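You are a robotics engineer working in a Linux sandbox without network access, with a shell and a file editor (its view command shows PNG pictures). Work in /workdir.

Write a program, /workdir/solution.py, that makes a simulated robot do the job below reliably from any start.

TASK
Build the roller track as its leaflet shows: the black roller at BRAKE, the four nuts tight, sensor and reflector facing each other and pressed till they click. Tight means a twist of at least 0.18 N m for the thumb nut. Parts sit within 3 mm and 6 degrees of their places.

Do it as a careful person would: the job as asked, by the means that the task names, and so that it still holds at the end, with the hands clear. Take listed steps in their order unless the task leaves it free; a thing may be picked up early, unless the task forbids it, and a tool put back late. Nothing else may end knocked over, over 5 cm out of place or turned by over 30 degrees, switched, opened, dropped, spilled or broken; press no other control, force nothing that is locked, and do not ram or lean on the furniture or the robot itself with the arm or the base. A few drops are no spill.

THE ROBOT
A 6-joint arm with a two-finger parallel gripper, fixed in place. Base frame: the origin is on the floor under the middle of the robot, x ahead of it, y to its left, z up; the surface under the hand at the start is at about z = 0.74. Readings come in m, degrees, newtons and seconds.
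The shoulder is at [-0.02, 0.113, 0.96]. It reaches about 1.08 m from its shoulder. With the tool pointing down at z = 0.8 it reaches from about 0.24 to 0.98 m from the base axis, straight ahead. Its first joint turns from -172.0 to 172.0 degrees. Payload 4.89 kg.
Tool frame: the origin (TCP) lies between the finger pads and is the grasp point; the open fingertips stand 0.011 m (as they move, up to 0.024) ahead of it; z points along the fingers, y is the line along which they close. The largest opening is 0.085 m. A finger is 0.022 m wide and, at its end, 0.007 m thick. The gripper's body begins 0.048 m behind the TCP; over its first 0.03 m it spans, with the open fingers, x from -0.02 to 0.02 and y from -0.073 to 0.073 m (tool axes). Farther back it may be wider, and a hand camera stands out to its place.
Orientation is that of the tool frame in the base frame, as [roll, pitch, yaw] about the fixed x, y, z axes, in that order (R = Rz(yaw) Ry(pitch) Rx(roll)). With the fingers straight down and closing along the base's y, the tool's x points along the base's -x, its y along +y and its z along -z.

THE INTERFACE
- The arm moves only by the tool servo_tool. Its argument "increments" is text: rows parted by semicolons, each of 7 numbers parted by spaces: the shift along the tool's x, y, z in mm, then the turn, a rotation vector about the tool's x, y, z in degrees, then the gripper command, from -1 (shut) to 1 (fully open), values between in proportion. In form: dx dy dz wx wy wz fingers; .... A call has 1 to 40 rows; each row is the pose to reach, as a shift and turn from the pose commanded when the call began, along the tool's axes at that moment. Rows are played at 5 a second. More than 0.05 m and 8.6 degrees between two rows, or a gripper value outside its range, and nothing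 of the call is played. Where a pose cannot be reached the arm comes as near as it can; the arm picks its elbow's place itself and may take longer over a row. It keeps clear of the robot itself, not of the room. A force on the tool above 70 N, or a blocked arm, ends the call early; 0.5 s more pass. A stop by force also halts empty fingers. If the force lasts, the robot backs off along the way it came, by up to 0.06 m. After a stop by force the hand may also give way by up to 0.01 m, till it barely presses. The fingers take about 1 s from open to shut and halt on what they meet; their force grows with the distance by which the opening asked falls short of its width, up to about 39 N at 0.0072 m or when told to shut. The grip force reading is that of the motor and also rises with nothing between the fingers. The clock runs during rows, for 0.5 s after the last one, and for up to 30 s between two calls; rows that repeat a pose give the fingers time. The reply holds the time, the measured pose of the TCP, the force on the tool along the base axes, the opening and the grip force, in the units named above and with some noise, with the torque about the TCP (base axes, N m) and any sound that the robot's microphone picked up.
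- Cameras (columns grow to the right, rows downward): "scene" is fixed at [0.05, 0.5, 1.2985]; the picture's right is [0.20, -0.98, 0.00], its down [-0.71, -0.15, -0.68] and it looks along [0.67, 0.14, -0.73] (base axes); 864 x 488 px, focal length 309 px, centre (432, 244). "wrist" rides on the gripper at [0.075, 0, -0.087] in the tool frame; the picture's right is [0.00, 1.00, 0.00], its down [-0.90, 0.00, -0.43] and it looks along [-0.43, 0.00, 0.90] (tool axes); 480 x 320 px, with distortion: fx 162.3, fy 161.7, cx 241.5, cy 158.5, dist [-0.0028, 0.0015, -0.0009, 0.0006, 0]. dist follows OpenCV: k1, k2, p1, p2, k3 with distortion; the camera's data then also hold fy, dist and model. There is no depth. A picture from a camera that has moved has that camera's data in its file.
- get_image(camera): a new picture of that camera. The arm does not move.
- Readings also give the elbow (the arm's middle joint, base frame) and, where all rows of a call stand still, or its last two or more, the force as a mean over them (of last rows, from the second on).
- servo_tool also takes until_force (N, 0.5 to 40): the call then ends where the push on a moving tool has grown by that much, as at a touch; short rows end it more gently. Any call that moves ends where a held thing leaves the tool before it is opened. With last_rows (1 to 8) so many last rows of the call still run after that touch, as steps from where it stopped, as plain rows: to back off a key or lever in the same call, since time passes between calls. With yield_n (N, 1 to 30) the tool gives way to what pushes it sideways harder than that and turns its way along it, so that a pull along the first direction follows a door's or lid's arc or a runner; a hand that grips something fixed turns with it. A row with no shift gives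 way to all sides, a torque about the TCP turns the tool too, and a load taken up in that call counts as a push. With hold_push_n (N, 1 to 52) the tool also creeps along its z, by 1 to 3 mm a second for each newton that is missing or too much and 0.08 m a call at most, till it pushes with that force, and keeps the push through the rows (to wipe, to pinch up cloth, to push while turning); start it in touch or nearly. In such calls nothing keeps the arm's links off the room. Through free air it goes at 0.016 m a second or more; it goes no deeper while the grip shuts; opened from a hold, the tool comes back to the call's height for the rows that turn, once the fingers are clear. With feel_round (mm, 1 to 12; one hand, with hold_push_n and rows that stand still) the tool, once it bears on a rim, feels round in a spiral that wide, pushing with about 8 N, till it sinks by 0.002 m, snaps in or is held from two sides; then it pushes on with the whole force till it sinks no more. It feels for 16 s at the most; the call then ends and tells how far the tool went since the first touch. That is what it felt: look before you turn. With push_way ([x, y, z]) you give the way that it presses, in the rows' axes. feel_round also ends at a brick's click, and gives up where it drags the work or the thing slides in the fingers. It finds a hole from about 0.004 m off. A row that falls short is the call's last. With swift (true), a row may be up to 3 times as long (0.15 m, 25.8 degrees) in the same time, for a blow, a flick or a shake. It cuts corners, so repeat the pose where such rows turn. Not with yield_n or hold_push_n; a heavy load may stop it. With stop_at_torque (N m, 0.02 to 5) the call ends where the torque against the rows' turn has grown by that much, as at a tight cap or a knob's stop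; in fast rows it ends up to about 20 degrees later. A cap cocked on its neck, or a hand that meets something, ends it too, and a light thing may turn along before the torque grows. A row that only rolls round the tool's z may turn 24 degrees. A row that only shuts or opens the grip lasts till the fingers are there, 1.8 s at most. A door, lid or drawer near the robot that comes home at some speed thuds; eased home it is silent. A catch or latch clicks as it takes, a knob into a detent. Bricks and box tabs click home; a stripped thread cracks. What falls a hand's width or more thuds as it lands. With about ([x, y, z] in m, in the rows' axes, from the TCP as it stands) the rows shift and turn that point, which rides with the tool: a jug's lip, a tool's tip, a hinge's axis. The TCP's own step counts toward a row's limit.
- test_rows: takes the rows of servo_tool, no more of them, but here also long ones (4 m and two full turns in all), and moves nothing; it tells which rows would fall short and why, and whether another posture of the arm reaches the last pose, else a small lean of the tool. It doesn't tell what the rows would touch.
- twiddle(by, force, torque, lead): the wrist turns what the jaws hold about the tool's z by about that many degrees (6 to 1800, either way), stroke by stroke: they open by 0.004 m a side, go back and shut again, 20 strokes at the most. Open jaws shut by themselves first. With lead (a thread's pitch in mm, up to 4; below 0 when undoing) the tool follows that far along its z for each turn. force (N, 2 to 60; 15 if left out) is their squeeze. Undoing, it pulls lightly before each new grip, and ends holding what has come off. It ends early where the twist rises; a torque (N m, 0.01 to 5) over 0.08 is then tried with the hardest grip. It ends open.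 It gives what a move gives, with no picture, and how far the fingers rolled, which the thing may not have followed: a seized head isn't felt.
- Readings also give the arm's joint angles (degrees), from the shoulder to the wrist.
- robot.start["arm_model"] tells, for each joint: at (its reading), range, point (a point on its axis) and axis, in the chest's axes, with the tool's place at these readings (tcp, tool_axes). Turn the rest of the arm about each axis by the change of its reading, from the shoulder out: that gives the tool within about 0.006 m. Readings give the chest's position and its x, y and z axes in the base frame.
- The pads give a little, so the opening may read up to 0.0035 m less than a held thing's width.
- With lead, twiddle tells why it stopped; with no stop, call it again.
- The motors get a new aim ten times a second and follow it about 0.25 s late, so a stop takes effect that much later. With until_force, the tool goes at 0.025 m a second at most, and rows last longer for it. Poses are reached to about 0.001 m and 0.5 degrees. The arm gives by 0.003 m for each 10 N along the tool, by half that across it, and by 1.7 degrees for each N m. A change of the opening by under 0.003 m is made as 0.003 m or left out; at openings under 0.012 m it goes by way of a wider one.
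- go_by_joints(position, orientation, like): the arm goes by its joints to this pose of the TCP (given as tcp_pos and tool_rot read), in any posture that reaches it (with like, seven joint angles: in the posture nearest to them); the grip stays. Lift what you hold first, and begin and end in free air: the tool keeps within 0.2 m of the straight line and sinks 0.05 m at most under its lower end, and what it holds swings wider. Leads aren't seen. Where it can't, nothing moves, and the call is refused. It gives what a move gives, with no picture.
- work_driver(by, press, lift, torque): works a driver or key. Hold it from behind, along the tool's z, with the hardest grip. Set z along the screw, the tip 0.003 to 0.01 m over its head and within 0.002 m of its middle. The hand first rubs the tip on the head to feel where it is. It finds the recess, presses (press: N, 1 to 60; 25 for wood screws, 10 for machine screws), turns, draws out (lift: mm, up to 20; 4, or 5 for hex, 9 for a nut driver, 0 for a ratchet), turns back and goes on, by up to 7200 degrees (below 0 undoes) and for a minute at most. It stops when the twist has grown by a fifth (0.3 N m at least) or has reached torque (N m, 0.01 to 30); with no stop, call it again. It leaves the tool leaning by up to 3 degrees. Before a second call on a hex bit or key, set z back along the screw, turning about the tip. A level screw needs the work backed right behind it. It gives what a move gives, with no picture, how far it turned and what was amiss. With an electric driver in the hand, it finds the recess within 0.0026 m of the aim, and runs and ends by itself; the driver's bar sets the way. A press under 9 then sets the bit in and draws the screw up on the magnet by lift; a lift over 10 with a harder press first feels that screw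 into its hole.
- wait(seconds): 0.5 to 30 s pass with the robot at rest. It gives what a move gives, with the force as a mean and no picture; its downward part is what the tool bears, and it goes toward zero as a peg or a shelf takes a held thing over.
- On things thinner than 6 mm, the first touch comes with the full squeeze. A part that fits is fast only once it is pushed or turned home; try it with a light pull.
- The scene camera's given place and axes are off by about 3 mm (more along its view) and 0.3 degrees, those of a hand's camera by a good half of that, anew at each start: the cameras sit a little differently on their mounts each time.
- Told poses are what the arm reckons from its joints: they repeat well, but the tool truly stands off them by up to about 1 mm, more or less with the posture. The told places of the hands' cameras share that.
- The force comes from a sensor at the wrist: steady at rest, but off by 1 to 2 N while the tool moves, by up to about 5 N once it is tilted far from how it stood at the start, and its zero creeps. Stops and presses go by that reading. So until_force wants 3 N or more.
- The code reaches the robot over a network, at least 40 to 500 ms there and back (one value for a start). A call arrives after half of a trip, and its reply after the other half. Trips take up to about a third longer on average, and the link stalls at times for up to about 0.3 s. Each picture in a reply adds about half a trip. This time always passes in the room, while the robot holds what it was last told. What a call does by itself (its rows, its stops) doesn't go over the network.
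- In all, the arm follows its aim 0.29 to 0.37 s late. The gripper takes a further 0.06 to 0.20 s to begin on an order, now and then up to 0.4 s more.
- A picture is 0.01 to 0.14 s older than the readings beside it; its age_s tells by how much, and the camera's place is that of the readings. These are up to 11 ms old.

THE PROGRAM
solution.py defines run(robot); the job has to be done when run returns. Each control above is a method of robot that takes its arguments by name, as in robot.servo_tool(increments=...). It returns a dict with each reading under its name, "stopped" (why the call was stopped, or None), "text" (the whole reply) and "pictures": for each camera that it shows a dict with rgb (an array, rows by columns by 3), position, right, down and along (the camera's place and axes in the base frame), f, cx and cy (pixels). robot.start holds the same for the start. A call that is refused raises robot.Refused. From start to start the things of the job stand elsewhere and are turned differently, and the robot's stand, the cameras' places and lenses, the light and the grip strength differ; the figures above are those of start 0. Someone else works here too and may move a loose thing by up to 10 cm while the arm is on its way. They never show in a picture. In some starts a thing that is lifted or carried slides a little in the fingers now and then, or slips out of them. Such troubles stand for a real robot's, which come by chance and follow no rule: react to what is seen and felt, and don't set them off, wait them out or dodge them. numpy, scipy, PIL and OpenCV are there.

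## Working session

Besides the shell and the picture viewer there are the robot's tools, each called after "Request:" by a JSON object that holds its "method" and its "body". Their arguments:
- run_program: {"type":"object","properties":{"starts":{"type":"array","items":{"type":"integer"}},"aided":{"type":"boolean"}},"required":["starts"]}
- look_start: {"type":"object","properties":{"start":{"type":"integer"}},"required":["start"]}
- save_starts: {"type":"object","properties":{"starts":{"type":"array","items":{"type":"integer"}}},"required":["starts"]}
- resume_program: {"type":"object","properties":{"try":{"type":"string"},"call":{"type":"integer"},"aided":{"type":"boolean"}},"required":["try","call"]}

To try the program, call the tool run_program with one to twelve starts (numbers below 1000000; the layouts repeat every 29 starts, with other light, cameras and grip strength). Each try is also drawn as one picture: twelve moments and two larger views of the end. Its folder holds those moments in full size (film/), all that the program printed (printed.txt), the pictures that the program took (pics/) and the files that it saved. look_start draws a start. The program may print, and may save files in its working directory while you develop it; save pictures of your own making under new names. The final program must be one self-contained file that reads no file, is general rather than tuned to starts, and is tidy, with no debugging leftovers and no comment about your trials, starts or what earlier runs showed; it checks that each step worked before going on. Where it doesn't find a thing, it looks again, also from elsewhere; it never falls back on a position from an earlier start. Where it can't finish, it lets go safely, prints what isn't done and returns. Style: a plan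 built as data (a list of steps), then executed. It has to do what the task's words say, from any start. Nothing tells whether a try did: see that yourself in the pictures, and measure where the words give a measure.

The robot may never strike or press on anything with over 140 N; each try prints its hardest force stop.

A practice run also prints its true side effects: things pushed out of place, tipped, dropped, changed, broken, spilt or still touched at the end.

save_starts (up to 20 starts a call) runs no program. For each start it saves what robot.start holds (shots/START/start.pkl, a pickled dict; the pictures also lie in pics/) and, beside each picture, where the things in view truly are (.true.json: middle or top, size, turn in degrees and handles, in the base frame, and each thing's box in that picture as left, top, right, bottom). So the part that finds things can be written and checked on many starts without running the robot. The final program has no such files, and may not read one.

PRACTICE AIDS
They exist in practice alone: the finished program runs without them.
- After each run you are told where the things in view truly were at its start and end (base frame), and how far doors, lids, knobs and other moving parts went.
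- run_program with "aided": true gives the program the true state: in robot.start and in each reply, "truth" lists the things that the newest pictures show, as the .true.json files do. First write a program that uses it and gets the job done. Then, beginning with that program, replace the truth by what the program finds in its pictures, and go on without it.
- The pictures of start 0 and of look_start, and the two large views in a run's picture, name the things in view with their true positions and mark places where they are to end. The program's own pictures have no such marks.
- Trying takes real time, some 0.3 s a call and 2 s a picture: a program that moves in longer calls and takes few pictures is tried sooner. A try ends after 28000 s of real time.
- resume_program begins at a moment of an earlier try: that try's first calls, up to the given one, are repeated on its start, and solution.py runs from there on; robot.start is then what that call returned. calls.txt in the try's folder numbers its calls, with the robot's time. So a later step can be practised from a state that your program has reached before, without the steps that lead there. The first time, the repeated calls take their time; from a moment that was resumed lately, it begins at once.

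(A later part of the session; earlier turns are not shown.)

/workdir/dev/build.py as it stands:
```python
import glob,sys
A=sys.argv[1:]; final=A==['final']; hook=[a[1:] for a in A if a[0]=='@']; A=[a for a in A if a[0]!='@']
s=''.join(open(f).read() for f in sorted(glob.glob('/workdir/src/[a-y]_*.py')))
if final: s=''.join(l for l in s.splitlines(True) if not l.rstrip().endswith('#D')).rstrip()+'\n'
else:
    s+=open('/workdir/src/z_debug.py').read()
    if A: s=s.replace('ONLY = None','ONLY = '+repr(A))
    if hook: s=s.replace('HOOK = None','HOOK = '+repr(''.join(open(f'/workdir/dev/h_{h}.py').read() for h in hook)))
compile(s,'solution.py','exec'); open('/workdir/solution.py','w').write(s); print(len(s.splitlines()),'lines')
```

Request:
{"method": "run_program", "body": {"starts": [224,225,226,227,228,229,230,231,232,233,234,235]}}

```text
start 224: the program ran to its end; ended at 1598 s after 503 calls; force stops 0; side effects: none; picture: runs/046_start224/film.png
truly, at the start (base frame, m): track frame middle [0.637, 0.544, 0.784], turned -45.0 degrees; black brake roller middle [0.482, 0.825, 0.761], turned -59.0 degrees; blue roller middle [0.419, 0.927, 0.761], turned -59.0 degrees; blue roller middle [0.45, 0.876, 0.761], turned -59.0 degrees; blue roller middle [0.513, 0.774, 0.761], turned -59.0 degrees; blue roller middle [0.862, 0.43, 0.761], turned -65.0 degrees; blue roller middle [0.887, 0.375, 0.761], turned -65.0 degrees; blue roller middle [0.912, 0.321, 0.761], turned -65.0 degrees; guide rail middle [0.418, 0.449, 0.748], turned -46.0 degrees; guide rail middle [0.475, 0.481, 0.748], turned 127.0 degrees; end stop middle [0.728, 0.192, 0.758], turned 115.0 degrees; thumb nut middle [0.286, 0.671, 0.747], turned -3.0 degrees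; thumb nut middle [0.857, 0.141, 0.747], turned 119.0 degrees; thumb nut middle [0.403, 0.689, 0.747], turned -99.0 degrees; thumb nut middle [0.966, 0.247, 0.747], turned 108.0 degrees; light sensor middle [0.73, 0.313, 0.751], turned -112.0 degrees
truly, at the end (base frame, m): track frame middle [0.636, 0.543, 0.784], turned -45.0 degrees; black brake roller middle [0.533, 0.645, 0.787], turned -45.0 degrees; blue roller middle [0.597, 0.58, 0.787], turned -45.0 degrees; blue roller middle [0.564, 0.613, 0.787], turned -44.0 degrees; blue roller middle [0.663, 0.515, 0.787], turned -45.0 degrees; blue roller middle [0.631, 0.548, 0.787], turned -45.0 degrees; blue roller middle [0.696, 0.484, 0.787], turned -45.0 degrees; blue roller middle [0.729, 0.451, 0.787], turned -45.0 degrees; guide rail middle [0.588, 0.505, 0.808], turned -45.0 degrees; guide rail middle [0.672, 0.592, 0.808], turned 135.0 degrees; end stop middle [0.755, 0.424, 0.802], turned 135.0 degrees; thumb nut middle [0.591, 0.672, 0.823], turned -36.0 degrees; thumb nut middle [0.755, 0.51, 0.823], turned 132.0 degrees; thumb nut middle [0.507, 0.587, 0.823], turned -131.0 degrees; thumb nut middle [0.67, 0.425, 0.823], turned 74.0 degrees; light sensor middle [0.621, 0.44, 0.822], turned -44.0 degrees
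put on the sensor: the fingers missed the sensor
The roller track is built.

start 225: the program ran to its end; ended at 1776 s after 562 calls; force stops 0; side effects: none; picture: runs/046_start225/film.png
truly, at the start (base frame, m): track frame middle [0.655, 0.481, 0.784], turned -47.0 degrees; black brake roller middle [0.465, 0.725, 0.761], turned -62.0 degrees; blue roller middle [0.408, 0.831, 0.761], turned -62.0 degrees; blue roller middle [0.436, 0.778, 0.761], turned -62.0 degrees; blue roller middle [0.493, 0.672, 0.761], turned -62.0 degrees; blue roller middle [0.873, 0.307, 0.761], turned -29.0 degrees; blue roller middle [0.925, 0.278, 0.761], turned -29.0 degrees; blue roller middle [0.978, 0.249, 0.761], turned -29.0 degrees; guide rail middle [0.459, 0.375, 0.748], turned -52.0 degrees; guide rail middle [0.496, 0.447, 0.748], turned -47.0 degrees; end stop middle [0.725, 0.155, 0.758], turned -67.0 degrees; thumb nut middle [0.34, 0.578, 0.747], turned 81.0 degrees; thumb nut middle [0.87, 0.189, 0.747], turned -18.0 degrees; thumb nut middle [0.361, 0.683, 0.747], turned 84.0 degrees; thumb nut middle [0.818, 0.15, 0.747], turned -140.0 degrees; light sensor middle [0.677, 0.244, 0.751], turned 49.0 degrees
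truly, at the end (base frame, m): track frame middle [0.655, 0.481, 0.784], turned -47.0 degrees; black brake roller middle [0.555, 0.588, 0.787], turned -47.0 degrees; blue roller middle [0.713, 0.42, 0.787], turned -47.0 degrees; blue roller middle [0.682, 0.453, 0.787], turned -47.0 degrees; blue roller middle [0.619, 0.52, 0.787], turned -47.0 degrees; blue roller middle [0.588, 0.554, 0.787], turned -47.0 degrees; blue roller middle [0.651, 0.487, 0.787], turned -47.0 degrees; blue roller middle [0.744, 0.387, 0.787], turned -47.0 degrees; guide rail middle [0.605, 0.447, 0.808], turned -47.0 degrees; guide rail middle [0.694, 0.527, 0.808], turned -47.0 degrees; end stop middle [0.769, 0.358, 0.802], turned 133.0 degrees; thumb nut middle [0.772, 0.443, 0.823], turned 37.0 degrees; thumb nut middle [0.615, 0.612, 0.823], turned 7.0 degrees; thumb nut middle [0.684, 0.361, 0.823], turned 36.0 degrees; thumb nut middle [0.527, 0.53, 0.823], turned -111.0 degrees; light sensor middle [0.635, 0.379, 0.822], turned -47.0 degrees
put on the end stop: stopped in row 4: the held thing left the tool
The roller track is built.

start 226: the program ran to its end; ended at 1709 s after 519 calls; force stops 0; side effects: none; picture: runs/046_start226/film.png
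truly, at the start (base frame, m): track frame middle [0.441, 0.528, 0.784], turned -46.0 degrees; black brake roller middle [0.319, 0.835, 0.761], turned -38.0 degrees; blue roller middle [0.225, 0.909, 0.761], turned -38.0 degrees; blue roller middle [0.272, 0.872, 0.761], turned -38.0 degrees; blue roller middle [0.367, 0.798, 0.761], turned -38.0 degrees; blue roller middle [0.743, 0.43, 0.761], turned -43.0 degrees; blue roller middle [0.787, 0.389, 0.761], turned -43.0 degrees; blue roller middle [0.831, 0.348, 0.761], turned -43.0 degrees; guide rail middle [0.377, 0.297, 0.748], turned -37.0 degrees; guide rail middle [0.368, 0.404, 0.748], turned -50.0 degrees; end stop middle [0.656, 0.205, 0.758], turned -78.0 degrees; thumb nut middle [0.202, 0.522, 0.747], turned 152.0 degrees; thumb nut middle [0.495, 0.151, 0.747], turned 34.0 degrees; thumb nut middle [0.254, 0.708, 0.747], turned 10.0 degrees; thumb nut middle [0.777, 0.223, 0.747], turned 124.0 degrees; light sensor middle [0.603, 0.373, 0.751], turned 63.0 degrees
truly, at the end (base frame, m): track frame middle [0.44, 0.528, 0.784], turned -46.0 degrees; black brake roller middle [0.339, 0.634, 0.787], turned -46.0 degrees; blue roller middle [0.53, 0.435, 0.787], turned -46.0 degrees; blue roller middle [0.436, 0.534, 0.787], turned -46.0 degrees; blue roller middle [0.371, 0.601, 0.787], turned -46.0 degrees; blue roller middle [0.403, 0.568, 0.787], turned -46.0 degrees; blue roller middle [0.499, 0.469, 0.787], turned -46.0 degrees; blue roller middle [0.467, 0.501, 0.787], turned -46.0 degrees; guide rail middle [0.391, 0.492, 0.808], turned -46.0 degrees; guide rail middle [0.478, 0.575, 0.808], turned -46.0 degrees; end stop middle [0.558, 0.408, 0.802], turned -46.0 degrees; thumb nut middle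 [0.312, 0.575, 0.823], turned 133.0 degrees; thumb nut middle [0.472, 0.409, 0.823], turned 43.0 degrees; thumb nut middle [0.398, 0.658, 0.823], turned -16.0 degrees; thumb nut middle [0.558, 0.493, 0.823], turned 135.0 degrees; light sensor middle [0.422, 0.426, 0.822], turned -46.0 degrees
The roller track is built.

start 227: the program ran to its end; ended at 1628 s after 498 calls; force stops 0; side effects: none; picture: runs/046_start227/film.png
truly, at the start (base frame, m): track frame middle [0.588, 0.516, 0.784], turned -46.0 degrees; black brake roller middle [0.413, 0.763, 0.761], turned -43.0 degrees; blue roller middle [0.325, 0.846, 0.761], turned -43.0 degrees; blue roller middle [0.369, 0.805, 0.761], turned -43.0 degrees; blue roller middle [0.456, 0.722, 0.761], turned -43.0 degrees; blue roller middle [0.751, 0.355, 0.761], turned -44.0 degrees; blue roller middle [0.794, 0.314, 0.761], turned -44.0 degrees; blue roller middle [0.837, 0.272, 0.761], turned -44.0 degrees; guide rail middle [0.477, 0.262, 0.748], turned -39.0 degrees; guide rail middle [0.455, 0.403, 0.748], turned -58.0 degrees; end stop middle [0.896, 0.196, 0.758], turned 148.0 degrees; thumb nut middle [0.235, 0.573, 0.747], turned -96.0 degrees; thumb nut middle [0.687, 0.139, 0.747], turned 60.0 degrees; thumb nut middle [0.362, 0.64, 0.747], turned 125.0 degrees; thumb nut middle [0.787, 0.081, 0.747], turned 70.0 degrees; light sensor middle [0.61, 0.273, 0.751], turned 93.0 degrees
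truly, at the end (base frame, m): track frame middle [0.588, 0.516, 0.784], turned -46.0 degrees; black brake roller middle [0.486, 0.62, 0.787], turned -46.0 degrees; blue roller middle [0.678, 0.422, 0.787], turned -46.0 degrees; blue roller middle [0.645, 0.456, 0.787], turned -46.0 degrees; blue roller middle [0.55, 0.554, 0.787], turned -46.0 degrees; blue roller middle [0.519, 0.588, 0.787], turned -46.0 degrees; blue roller middle [0.583, 0.521, 0.787], turned -46.0 degrees; blue roller middle [0.615, 0.488, 0.787], turned -46.0 degrees; guide rail middle [0.538, 0.48, 0.808], turned -46.0 degrees; guide rail middle [0.626, 0.563, 0.808], turned -46.0 degrees; end stop middle [0.703, 0.395, 0.802], turned 134.0 degrees; thumb nut middle [0.546, 0.646, 0.823], turned -117.0 degrees; thumb nut middle [0.618, 0.397, 0.823], turned 67.0 degrees; thumb nut middle [0.459, 0.563, 0.823], turned 102.0 degrees; thumb nut middle [0.705, 0.48, 0.823], turned 99.0 degrees; light sensor middle [0.569, 0.414, 0.822], turned -46.0 degrees
The roller track is built.

start 228: the program ran to its end; ended at 1823 s after 494 calls; force stops 0; side effects: none; picture: runs/046_start228/film.png
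truly, at the start (base frame, m): track frame middle [0.629, 0.53, 0.784], turned -46.0 degrees; black brake roller middle [0.338, 0.708, 0.761], turned -72.0 degrees; blue roller middle [0.301, 0.822, 0.761], turned -72.0 degrees; blue roller middle [0.319, 0.765, 0.761], turned -72.0 degrees; blue roller middle [0.356, 0.651, 0.761], turned -72.0 degrees; blue roller middle [0.815, 0.351, 0.761], turned -42.0 degrees; blue roller middle [0.86, 0.311, 0.761], turned -42.0 degrees; blue roller middle [0.905, 0.271, 0.761], turned -42.0 degrees; guide rail middle [0.493, 0.346, 0.748], turned -43.0 degrees; guide rail middle [0.514, 0.455, 0.748], turned -43.0 degrees; end stop middle [0.739, 0.094, 0.758], turned 88.0 degrees; thumb nut middle [0.238, 0.613, 0.747], turned -135.0 degrees; thumb nut middle [0.809, 0.024, 0.747], turned 142.0 degrees; thumb nut middle [0.386, 0.504, 0.747], turned -30.0 degrees; thumb nut middle [0.767, 0.228, 0.747], turned 126.0 degrees; light sensor middle [0.673, 0.262, 0.751], turned 167.0 degrees
truly, at the end (base frame, m): track frame middle [0.628, 0.529, 0.784], turned -46.0 degrees; black brake roller middle [0.526, 0.634, 0.787], turned -46.0 degrees; blue roller middle [0.718, 0.436, 0.787], turned -46.0 degrees; blue roller middle [0.686, 0.469, 0.787], turned -46.0 degrees; blue roller middle [0.622, 0.535, 0.787], turned -46.0 degrees; blue roller middle [0.59, 0.568, 0.787], turned -46.0 degrees; blue roller middle [0.558, 0.601, 0.787], turned -46.0 degrees; blue roller middle [0.655, 0.502, 0.787], turned -46.0 degrees; guide rail middle [0.579, 0.493, 0.808], turned -46.0 degrees; guide rail middle [0.665, 0.577, 0.808], turned -46.0 degrees; end stop middle [0.744, 0.409, 0.802], turned 134.0 degrees; thumb nut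 middle [0.659, 0.411, 0.823], turned 168.0 degrees; thumb nut middle [0.745, 0.495, 0.823], turned 165.0 degrees; thumb nut middle [0.499, 0.576, 0.823], turned -23.0 degrees; thumb nut middle [0.585, 0.659, 0.823], turned 161.0 degrees; light sensor middle [0.61, 0.427, 0.822], turned -46.0 degrees
put on the reflector: stopped in row 7: the held thing left the tool
The roller track is built.

start 229: the program ran to its end; ended at 1687 s after 468 calls; force stops 0; side effects: none; picture: runs/046_start229/film.png
truly, at the start (base frame, m): track frame middle [0.652, 0.528, 0.784], turned -45.0 degrees; black brake roller middle [0.429, 0.834, 0.761], turned -24.0 degrees; blue roller middle [0.32, 0.883, 0.761], turned -24.0 degrees; blue roller middle [0.374, 0.858, 0.761], turned -24.0 degrees; blue roller middle [0.483, 0.809, 0.761], turned -24.0 degrees; blue roller middle [0.82, 0.373, 0.761], turned -47.0 degrees; blue roller middle [0.861, 0.329, 0.761], turned -47.0 degrees; blue roller middle [0.901, 0.285, 0.761], turned -47.0 degrees; guide rail middle [0.529, 0.3, 0.748], turned -48.0 degrees; guide rail middle [0.507, 0.45, 0.748], turned -46.0 degrees; end stop middle [0.967, 0.175, 0.758], turned -106.0 degrees; thumb nut middle [0.297, 0.617, 0.747], turned 27.0 degrees; thumb nut middle [0.721, 0.15, 0.747], turned 42.0 degrees; thumb nut middle [0.395, 0.492, 0.747], turned -160.0 degrees; thumb nut middle [0.726, 0.289, 0.747], turned 26.0 degrees; light sensor middle [0.65, 0.296, 0.751], turned -117.0 degrees
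truly, at the end (base frame, m): track frame middle [0.651, 0.527, 0.784], turned -45.0 degrees; black brake roller middle [0.549, 0.631, 0.787], turned -45.0 degrees; blue roller middle [0.743, 0.435, 0.787], turned -45.0 degrees; blue roller middle [0.711, 0.468, 0.787], turned -45.0 degrees; blue roller middle [0.679, 0.501, 0.787], turned -45.0 degrees; blue roller middle [0.582, 0.599, 0.787], turned -45.0 degrees; blue roller middle [0.647, 0.534, 0.787], turned -45.0 degrees; blue roller middle [0.614, 0.566, 0.787], turned -45.0 degrees; guide rail middle [0.602, 0.491, 0.808], turned -45.0 degrees; guide rail middle [0.687, 0.576, 0.808], turned -45.0 degrees; end stop middle [0.77, 0.409, 0.802], turned -45.0 degrees; thumb nut middle [0.769, 0.494, 0.823], turned -29.0 degrees; thumb nut middle [0.684, 0.409, 0.823], turned 57.0 degrees; thumb nut middle [0.607, 0.657, 0.823], turned -170.0 degrees; thumb nut middle [0.522, 0.572, 0.823], turned 39.0 degrees; light sensor middle [0.635, 0.425, 0.822], turned -45.0 degrees
The roller track is built.

start 230: the program ran to its end; ended at 1837 s after 512 calls; force stops 0; side effects: none; picture: runs/046_start230/film.png
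truly, at the start (base frame, m): track frame middle [0.582, 0.665, 0.784], turned -48.0 degrees; black brake roller middle [0.305, 0.845, 0.761], turned -83.0 degrees; blue roller middle [0.29, 0.964, 0.761], turned -83.0 degrees; blue roller middle [0.297, 0.905, 0.761], turned -83.0 degrees; blue roller middle [0.312, 0.786, 0.761], turned -83.0 degrees; blue roller middle [0.807, 0.497, 0.761], turned -47.0 degrees; blue roller middle [0.849, 0.454, 0.761], turned -47.0 degrees; blue roller middle [0.89, 0.41, 0.761], turned -47.0 degrees; guide rail middle [0.373, 0.529, 0.748], turned -36.0 degrees; guide rail middle [0.522, 0.464, 0.748], turned -45.0 degrees; end stop middle [0.521, 0.374, 0.758], turned -99.0 degrees; thumb nut middle [0.225, 0.713, 0.747], turned -173.0 degrees; thumb nut middle [0.65, 0.259, 0.747], turned -2.0 degrees; thumb nut middle [0.372, 0.637, 0.747], turned 19.0 degrees; thumb nut middle [0.798, 0.27, 0.747], turned -155.0 degrees; light sensor middle [0.704, 0.442, 0.751], turned 50.0 degrees
truly, at the end (base frame, m): track frame middle [0.56, 0.638, 0.784], turned -48.0 degrees; black brake roller middle [0.462, 0.745, 0.787], turned -48.0 degrees; blue roller middle [0.493, 0.712, 0.787], turned -47.0 degrees; blue roller middle [0.649, 0.542, 0.787], turned -48.0 degrees; blue roller middle [0.556, 0.644, 0.787], turned -48.0 degrees; blue roller middle [0.525, 0.678, 0.787], turned -48.0 degrees; blue roller middle [0.587, 0.61, 0.787], turned -48.0 degrees; blue roller middle [0.617, 0.576, 0.787], turned -48.0 degrees; guide rail middle [0.51, 0.604, 0.808], turned -48.0 degrees; guide rail middle [0.599, 0.684, 0.808], turned 132.0 degrees; end stop middle [0.674, 0.514, 0.802], turned -48.0 degrees; thumb nut middle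 [0.521, 0.769, 0.823], turned 163.0 degrees; thumb nut middle [0.588, 0.518, 0.823], turned -3.0 degrees; thumb nut middle [0.433, 0.688, 0.823], turned 13.0 degrees; thumb nut middle [0.677, 0.599, 0.823], turned -145.0 degrees; light sensor middle [0.539, 0.536, 0.822], turned -47.0 degrees
The roller track is built.

start 231: the program ran to its end; ended at 1784 s after 468 calls; force stops 0; side effects: none; picture: runs/046_start231/film.png
truly, at the start (base frame, m): track frame middle [0.669, 0.535, 0.784], turned -52.0 degrees; black brake roller middle [0.488, 0.799, 0.761], turned -21.0 degrees; blue roller middle [0.377, 0.843, 0.761], turned -21.0 degrees; blue roller middle [0.432, 0.821, 0.761], turned -21.0 degrees; blue roller middle [0.544, 0.778, 0.761], turned -21.0 degrees; blue roller middle [0.913, 0.365, 0.761], turned -56.0 degrees; blue roller middle [0.946, 0.315, 0.761], turned -56.0 degrees; blue roller middle [0.98, 0.266, 0.761], turned -56.0 degrees; guide rail middle [0.543, 0.387, 0.748], turned 132.0 degrees; guide rail middle [0.562, 0.428, 0.748], turned -46.0 degrees; end stop middle [0.68, 0.226, 0.758], turned -167.0 degrees; thumb nut middle [0.32, 0.656, 0.747], turned -157.0 degrees; thumb nut middle [0.846, 0.112, 0.747], turned 132.0 degrees; thumb nut middle [0.388, 0.671, 0.747], turned -75.0 degrees; thumb nut middle [0.859, 0.207, 0.747], turned 59.0 degrees; light sensor middle [0.798, 0.295, 0.751], turned -109.0 degrees
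truly, at the end (base frame, m): track frame middle [0.669, 0.535, 0.784], turned -51.0 degrees; black brake roller middle [0.579, 0.649, 0.787], turned -52.0 degrees; blue roller middle [0.75, 0.433, 0.787], turned -51.0 degrees; blue roller middle [0.722, 0.47, 0.787], turned -51.0 degrees; blue roller middle [0.636, 0.577, 0.787], turned -51.0 degrees; blue roller middle [0.664, 0.541, 0.787], turned -51.0 degrees; blue roller middle [0.692, 0.505, 0.787], turned -51.0 degrees; blue roller middle [0.606, 0.613, 0.787], turned -51.0 degrees; guide rail middle [0.617, 0.504, 0.808], turned 129.0 degrees; guide rail middle [0.71, 0.579, 0.808], turned -52.0 degrees; end stop middle [0.773, 0.403, 0.802], turned -51.0 degrees; thumb nut middle [0.639, 0.668, 0.823], turned 169.0 degrees; thumb nut middle [0.782, 0.488, 0.823], turned 149.0 degrees; thumb nut middle [0.545, 0.594, 0.823], turned -90.0 degrees; thumb nut middle [0.689, 0.414, 0.823], turned 63.0 degrees; light sensor middle [0.641, 0.435, 0.822], turned -51.0 degrees
The roller track is built.

start 232: the program ran to its end; ended at 1587 s after 475 calls; force stops 0; side effects: none; picture: runs/046_start232/film.png
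truly, at the start (base frame, m): track frame middle [0.537, 0.594, 0.784], turned -45.0 degrees; black brake roller middle [0.337, 0.845, 0.761], turned -32.0 degrees; blue roller middle [0.235, 0.909, 0.761], turned -32.0 degrees; blue roller middle [0.286, 0.877, 0.761], turned -32.0 degrees; blue roller middle [0.388, 0.813, 0.761], turned -32.0 degrees; blue roller middle [0.722, 0.424, 0.761], turned -40.0 degrees; blue roller middle [0.769, 0.386, 0.761], turned -40.0 degrees; blue roller middle [0.815, 0.347, 0.761], turned -40.0 degrees; guide rail middle [0.375, 0.417, 0.748], turned -43.0 degrees; guide rail middle [0.456, 0.478, 0.748], turned -42.0 degrees; end stop middle [0.603, 0.167, 0.758], turned -47.0 degrees; thumb nut middle [0.179, 0.547, 0.747], turned -147.0 degrees; thumb nut middle [0.631, 0.126, 0.747], turned 108.0 degrees; thumb nut middle [0.31, 0.631, 0.747], turned -115.0 degrees; thumb nut middle [0.735, 0.276, 0.747], turned 18.0 degrees; light sensor middle [0.584, 0.337, 0.751], turned -131.0 degrees
truly, at the end (base frame, m): track frame middle [0.536, 0.595, 0.784], turned -46.0 degrees; black brake roller middle [0.435, 0.7, 0.787], turned -46.0 degrees; blue roller middle [0.628, 0.503, 0.787], turned -46.0 degrees; blue roller middle [0.564, 0.567, 0.787], turned -46.0 degrees; blue roller middle [0.532, 0.601, 0.787], turned -45.0 degrees; blue roller middle [0.5, 0.634, 0.787], turned -46.0 degrees; blue roller middle [0.467, 0.667, 0.787], turned -46.0 degrees; blue roller middle [0.596, 0.536, 0.787], turned -46.0 degrees; guide rail middle [0.488, 0.559, 0.808], turned -46.0 degrees; guide rail middle [0.573, 0.642, 0.808], turned -46.0 degrees; end stop middle [0.654, 0.475, 0.802], turned -46.0 degrees; thumb nut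 middle [0.568, 0.476, 0.823], turned 169.0 degrees; thumb nut middle [0.654, 0.56, 0.823], turned 109.0 degrees; thumb nut middle [0.407, 0.64, 0.823], turned -121.0 degrees; thumb nut middle [0.493, 0.724, 0.823], turned 35.0 degrees; light sensor middle [0.519, 0.492, 0.822], turned -45.0 degrees
The roller track is built.

start 233: the program ran to its end; ended at 1769 s after 518 calls; force stops 0; side effects: none; picture: runs/046_start233/film.png
truly, at the start (base frame, m): track frame middle [0.576, 0.683, 0.784], turned -47.0 degrees; black brake roller middle [0.268, 0.886, 0.761], turned -7.0 degrees; blue roller middle [0.149, 0.9, 0.761], turned -7.0 degrees; blue roller middle [0.209, 0.893, 0.761], turned -7.0 degrees; blue roller middle [0.328, 0.879, 0.761], turned -7.0 degrees; blue roller middle [0.813, 0.538, 0.761], turned -42.0 degrees; blue roller middle [0.857, 0.498, 0.761], turned -42.0 degrees; blue roller middle [0.902, 0.458, 0.761], turned -42.0 degrees; guide rail middle [0.4, 0.513, 0.748], turned -44.0 degrees; guide rail middle [0.464, 0.542, 0.748], turned 128.0 degrees; end stop middle [0.524, 0.356, 0.758], turned -66.0 degrees; thumb nut middle [0.28, 0.705, 0.747], turned -65.0 degrees; thumb nut middle [0.644, 0.349, 0.747], turned -66.0 degrees; thumb nut middle [0.244, 0.646, 0.747], turned 127.0 degrees; thumb nut middle [0.77, 0.354, 0.747], turned 84.0 degrees; light sensor middle [0.694, 0.396, 0.751], turned 25.0 degrees
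truly, at the end (base frame, m): track frame middle [0.551, 0.651, 0.784], turned -47.0 degrees; black brake roller middle [0.451, 0.757, 0.787], turned -47.0 degrees; blue roller middle [0.641, 0.557, 0.787], turned -47.0 degrees; blue roller middle [0.609, 0.591, 0.787], turned -47.0 degrees; blue roller middle [0.578, 0.623, 0.787], turned -47.0 degrees; blue roller middle [0.483, 0.724, 0.787], turned -47.0 degrees; blue roller middle [0.546, 0.657, 0.787], turned -47.0 degrees; blue roller middle [0.514, 0.69, 0.787], turned -47.0 degrees; guide rail middle [0.502, 0.615, 0.808], turned -47.0 degrees; guide rail middle [0.588, 0.698, 0.808], turned 133.0 degrees; end stop middle [0.666, 0.528, 0.802], turned -47.0 degrees; thumb nut middle [0.423, 0.699, 0.823], turned -86.0 degrees; thumb nut middle [0.51, 0.781, 0.823], turned -43.0 degrees; thumb nut middle [0.58, 0.532, 0.823], turned 73.0 degrees; thumb nut middle [0.668, 0.614, 0.823], turned 92.0 degrees; light sensor middle [0.531, 0.549, 0.822], turned -47.0 degrees
The roller track is built.

start 234: the program ran to its end; ended at 1815 s after 518 calls; force stops 0; side effects: none; picture: runs/046_start234/film.png
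truly, at the start (base frame, m): track frame middle [0.659, 0.539, 0.784], turned 135.0 degrees; black brake roller middle [0.42, 0.749, 0.761], turned -38.0 degrees; blue roller middle [0.325, 0.823, 0.761], turned -38.0 degrees; blue roller middle [0.373, 0.786, 0.761], turned -38.0 degrees; blue roller middle [0.467, 0.712, 0.761], turned -38.0 degrees; blue roller middle [0.838, 0.332, 0.761], turned -35.0 degrees; blue roller middle [0.887, 0.297, 0.761], turned -35.0 degrees; blue roller middle [0.936, 0.263, 0.761], turned -35.0 degrees; guide rail middle [0.484, 0.366, 0.748], turned -43.0 degrees; guide rail middle [0.521, 0.461, 0.748], turned -47.0 degrees; end stop middle [0.744, 0.252, 0.758], turned 103.0 degrees; thumb nut middle [0.271, 0.514, 0.747], turned -89.0 degrees; thumb nut middle [0.697, 0.135, 0.747], turned 27.0 degrees; thumb nut middle [0.333, 0.564, 0.747], turned -11.0 degrees; thumb nut middle [0.925, 0.149, 0.747], turned 7.0 degrees; light sensor middle [0.655, 0.283, 0.751], turned -104.0 degrees
truly, at the end (base frame, m): track frame middle [0.658, 0.539, 0.784], turned 135.0 degrees; black brake roller middle [0.761, 0.435, 0.787], turned -45.0 degrees; blue roller middle [0.567, 0.632, 0.787], turned -45.0 degrees; blue roller middle [0.632, 0.566, 0.787], turned -45.0 degrees; blue roller middle [0.697, 0.501, 0.787], turned -45.0 degrees; blue roller middle [0.664, 0.534, 0.787], turned -45.0 degrees; blue roller middle [0.73, 0.468, 0.787], turned -45.0 degrees; blue roller middle [0.599, 0.598, 0.787], turned -45.0 degrees; guide rail middle [0.707, 0.575, 0.808], turned -45.0 degrees; guide rail middle [0.621, 0.491, 0.808], turned 135.0 degrees; end stop middle [0.54, 0.658, 0.802], turned 135.0 degrees; thumb nut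 middle [0.625, 0.657, 0.823], turned -118.0 degrees; thumb nut middle [0.703, 0.41, 0.823], turned 34.0 degrees; thumb nut middle [0.788, 0.494, 0.823], turned -53.0 degrees; thumb nut middle [0.54, 0.572, 0.823], turned 13.0 degrees; light sensor middle [0.675, 0.642, 0.822], turned 135.0 degrees
start thumb nut 4: the fingers missed the thumb nut
The roller track is built.

start 235: the program ran to its end; ended at 1549 s after 475 calls; force stops 0; side effects: none; picture: runs/046_start235/film.png
truly, at the start (base frame, m): track frame middle [0.604, 0.46, 0.784], turned 129.0 degrees; black brake roller middle [0.385, 0.729, 0.761], turned -40.0 degrees; blue roller middle [0.292, 0.806, 0.761], turned -40.0 degrees; blue roller middle [0.338, 0.768, 0.761], turned -40.0 degrees; blue roller middle [0.431, 0.691, 0.761], turned -40.0 degrees; blue roller middle [0.8, 0.312, 0.761], turned -49.0 degrees; blue roller middle [0.839, 0.267, 0.761], turned -49.0 degrees; blue roller middle [0.878, 0.221, 0.761], turned -49.0 degrees; guide rail middle [0.475, 0.323, 0.748], turned -44.0 degrees; guide rail middle [0.491, 0.357, 0.748], turned -46.0 degrees; end stop middle [0.985, 0.136, 0.758], turned 76.0 degrees; thumb nut middle [0.252, 0.534, 0.747], turned 144.0 degrees; thumb nut middle [0.717, 0.042, 0.747], turned 135.0 degrees; thumb nut middle [0.324, 0.54, 0.747], turned 142.0 degrees; thumb nut middle [0.679, 0.105, 0.747], turned -152.0 degrees; light sensor middle [0.643, 0.184, 0.751], turned 91.0 degrees
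truly, at the end (base frame, m): track frame middle [0.604, 0.46, 0.784], turned 129.0 degrees; black brake roller middle [0.696, 0.346, 0.787], turned -51.0 degrees; blue roller middle [0.523, 0.561, 0.787], turned -51.0 degrees; blue roller middle [0.551, 0.525, 0.787], turned -51.0 degrees; blue roller middle [0.61, 0.454, 0.787], turned -51.0 degrees; blue roller middle [0.668, 0.382, 0.787], turned -51.0 degrees; blue roller middle [0.639, 0.418, 0.787], turned -51.0 degrees; blue roller middle [0.581, 0.489, 0.787], turned -51.0 degrees; guide rail middle [0.656, 0.49, 0.808], turned -51.0 degrees; guide rail middle [0.563, 0.415, 0.808], turned -51.0 degrees; end stop middle [0.499, 0.59, 0.802], turned 129.0 degrees; thumb nut middle [0.635, 0.326, 0.823], turned 94.0 degrees; thumb nut middle [0.49, 0.505, 0.823], turned 159.0 degrees; thumb nut middle [0.728, 0.402, 0.823], turned 100.0 degrees; thumb nut middle [0.583, 0.581, 0.823], turned -119.0 degrees; light sensor middle [0.631, 0.56, 0.822], turned 129.0 degrees
The roller track is built.
```

```bash
cd /workdir/dev; cat fin.py; rm -f c.png; python3 fin.py 046; python3 -c "
from PIL import Image; print(Image.open('c.png').size)"; ls ../runs/046_start235/film ../runs/046_start235/pics | tail -22
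```

```text
# close-ups of the last pictures of runs: sensor and reflector
from lib import *
ims=[]
for a in sys.argv[1:]:
  for r in sorted(glob.glob('/workdir/runs/'+a+'*')):
    fs=sorted(glob.glob(r+'/pics/*wrist.png'))
    im=np.array(Image.open(fs[-1]).convert('RGB'))[20:230,120:360]
    im=cv2.resize(im,None,fx=2,fy=2,interpolation=cv2.INTER_CUBIC); cv2.putText(im,os.path.basename(r),(4,16),0,.55,(255,0,255),1); ims.append(im)
sheet(ims,3)
(1440, 1680)
471_wrist.json
471_wrist.png
477_wrist.json
477_wrist.png
480_wrist.json
480_wrist.png
487_wrist.json
487_wrist.png
489_wrist.json
489_wrist.png
491_wrist.json
491_wrist.png
497_wrist.json
497_wrist.png
499_wrist.json
499_wrist.png
507_wrist.json
507_wrist.png
509_wrist.json
509_wrist.png
528_wrist.json
528_wrist.png
```

View /workdir/dev/c.png

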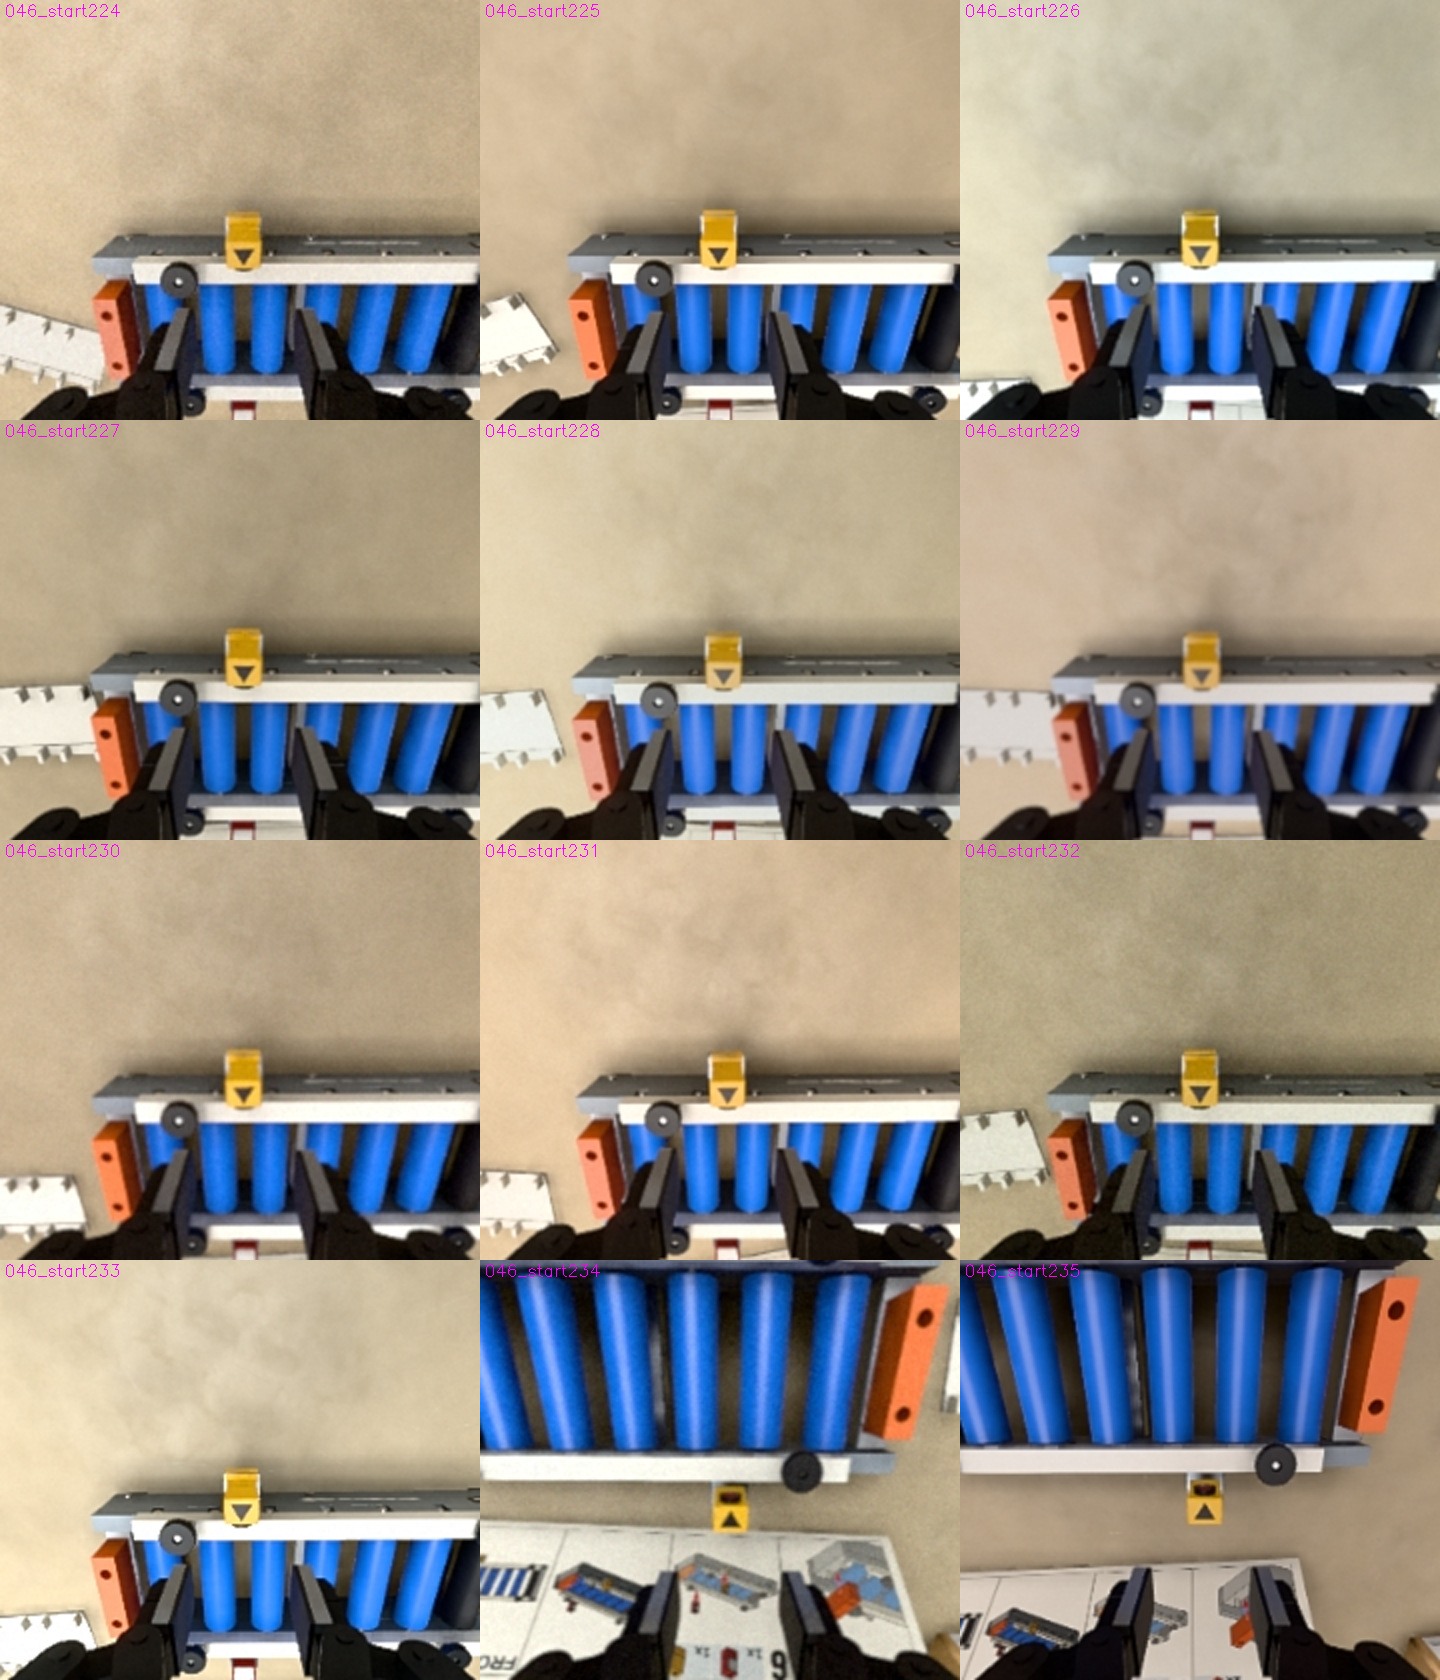

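```bash
cd /workdir/dev; python3 build.py final; cd ..; grep -n "#D\|log(\|dbg\|DBG\|truth\|open(\|pickle\|import " solution.py; echo ---; grep -n "print(" solution.py; echo ---; grep -n "#" solution.py | grep -v "# ------" | cut -c1-150; awk 'length>120' solution.py | wc -l; tail -48 solution.py; md5sum solution.py
```

```text
1590 lines
6:from dataclasses import dataclass, field
7:from functools import cache, cached_property
8:from heapq import heappop, heappush
9:from itertools import count, cycle, product
11:import cv2
12:import numpy as np
13:from scipy.optimize import minimize
14:from scipy.spatial import cKDTree
15:from scipy.spatial.transform import Rotation
409:    warm, yellowish = -np.diff(np.log(rgb + 8)).transpose(2, 0, 1)
---
1581:            print(f"{name}: {str(trouble).split(';')[0]}")
1588:            print("Not done:", ", ".join(step[0] for step in steps[i:]))
1590:    print("The roller track is built.")
---
26:# Geometry
182:# The parts. The frame's origin is on the table under its middle; its x points to the end stop
183:# and its y to the red bracket. A part's origin is its middle, with the axes it has when mounted.
186:SLOTS = [-146 + 46 * k for k in range(7)]          # the first is the one marked BRAKE
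191:CRADLE_HEIGHT = 6                                  # how far it holds a roller off the table
193:ON_TABLE = (30, 30, 0, 0, 0, 20)                   # how far a pose may be off, axis by axis
194:RELEASE = 6                                        # how much wider the fingers open at a seat
195:FINGERTIP = 23.7                                   # ahead of the TCP, with the fingers nearly shut
242:    tool: Pose          # in the part's axes
273:    rests: list = None              # the ways it can lie on the table, as poses over the table
275:    grasps: list = None             # those with which it can be mounted
276:    turning: list = field(default_factory=list)     # those with which it can be turned over
277:    faces: list = ()                # for each: points a mm apart, its normal, and the points' tints
278:    patches: list = ()              # the corners of its places of another colour
279:    margin: float = 5.0             # between finger and part before the fingers shut
280:    clarity: float = 0.78           # the share of its edges that shows in a good picture
281:    play: tuple = (3, 1, 1, 0.1, 4, 0.5)            # how far it may be off in the fingers
317:        # The fingertips' corners keep just off the table, whether the nut lies flat or stands on its rim.
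377:    seen_from: float = np.inf       # the camera's distance; more, if only a part of it showed
378:    sure: bool = False              # whether it is known how it lies
398:# Seeing
403:GAMMA = 1.7     # blur makes bright things look larger, unless pixels are raised to this power
404:BLOOM = 0.4     # by how many pixels a burnt-out white still spreads
608:    if kind.colour in ("yellow", "orange", "red"):      # glare gives these the table's colour
650:    spread = (9, 9, 1, 2, 2, 9) if kind.faces else (9, 9, 0.03, 0, 0, 9)    # a block tips if it lies on its window
758:# Moving
764:    WRIST, OFFSET, LINK = 242, 134, 100     # TCP to wrist centre, and on to the forearm's end
765:    STRETCH, ROLL = 812, 168                # the elbow stays short of straight
766:    TWIST = 0.27                            # N m; a nut counts as tight from 0.18 on
861:        if self.play([self.pose]) and self.opening > self.width:    # a stop halts opening fingers too
876:# What stands where
886:        self.front = None       # the frame's first pose, with its y pointing away from the robot
888:        self.mounted = {}       # seat: pose in the frame's axes
889:        self.held = None        # its pose is in the tool's axes
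890:        self.grasp = None       # how it was meant to be held
952:        off = np.abs(((place + -Z).inv * pose).six)     # it can sit too high, but not too low
960:        slips = slips[:1] if kind is NUT else slips     # a nut can be turned only between the pads' middles
962:        # Of a part held aslant for turning over, only the cross edges show.
983:            # From right over a roller it shows whether it lies in its cradle or on the table.
1015:# Building
1024:    pose: Pose          # in the frame's axes
1025:    entry: float        # how far above its seat the part first meets the frame
1026:    catch: float = 0.0  # how far above its seat it rests till it is fastened
1037:        self.taken_at = None    # the tool's pose where it took the held part
1038:        self.begun = None       # the seat for which a part was last taken
1039:        self.awkward = []       # places where a part couldn't be got at
1040:        self.balked = []        # the tool's poses at grasps that came to nothing
1042:    # Getting about
1064:    # The frame
1141:    # Finding a part
1241:        if thing.kind in ROLLERS:       # lengthwise only, or it would roll away
1284:    # Choosing grasps
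1335:    # Taking and putting
1411:        bench.loose.append(Thing(kind, pose, score=2.0, seen_from=250))     # so that it is the next one taken
1432:    # The steps of the leaflet
1523:    # When something goes wrong
0
        if bench.front is None:
            return
        arm.opening = 85
        self.look_at(np.r_[arm.pose.p[:2], bench.table], 330)
        bench.observe()
        self.look_at(bench.frame((0, 0, 45)), 330, bench.toward_robot())
        if not bench.measure_frame(bench.picture()):
            self.find_frame()


def plan():
    """The steps in the leaflet's order: a name, what does it, and at which seat."""
    steps = [("find the frame", Builder.find_frame), ("calibrate the camera", Builder.calibrate),
             ("find the parts", Builder.take_stock), ("bring the frame within reach", Builder.draw_frame_near)]
    for i, x in enumerate(SLOTS):
        name, kind = (f"blue roller {i}", BLUE_ROLLER) if i else ("black roller at BRAKE", BLACK_ROLLER)
        steps.append((f"lay in the {name}", Builder.mount, Seat(kind, Pose((x, 0, 46.7)), 17)))
    for i, y in enumerate((60, -60), 1):
        steps.append((f"put on guide rail {i}", Builder.mount, Seat(RAIL, Pose((-8, y, 68)), 28)))
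    for i, (x, y) in enumerate(STUDS, 1):
        seat = Seat(NUT, Pose((x, y, RAIL_TOP + 7.4)), 12, catch=6)
        steps += [(f"start thumb nut {i}", Builder.mount, seat), (f"tighten thumb nut {i}", Builder.tighten, seat)]
    steps.append(("put on the end stop", Builder.mount, Seat(END_STOP, Pose((PIN_X, 0, 62)), 20)))
    for kind, y, yaw in ((REFLECTOR, PEG_Y, 180), (SENSOR, -PEG_Y, 0)):
        seat = Seat(kind, Pose((PEG_X, y, 82), turn(Z, yaw)), 14, catch=1.3)
        steps.append((f"put on the {kind.name}", Builder.mount, seat))
        steps.append((f"click the {kind.name} home", Builder.press, seat))
    return steps + [("clear the hand", Builder.withdraw)]


def run(robot):
    builder, steps = Builder(robot), plan()

    def works(name, *actions):
        try:
            for action, *arguments in actions:
                action(builder, *arguments)
        except (Trouble, robot.Refused) as trouble:
            print(f"{name}: {str(trouble).split(';')[0]}")
            return False
        return True

    for i, (name, *action) in enumerate(steps):
        if not (works(name, action) or any(works(name, [Builder.recover], action) for _ in range(RETRIES))):
            works("let go", [Builder.back_off])
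            print("Not done:", ", ".join(step[0] for step in steps[i:]))
            return
    print("The roller track is built.")
ef6d117ed370fcefc0bd7edc106ab943  solution.py
```

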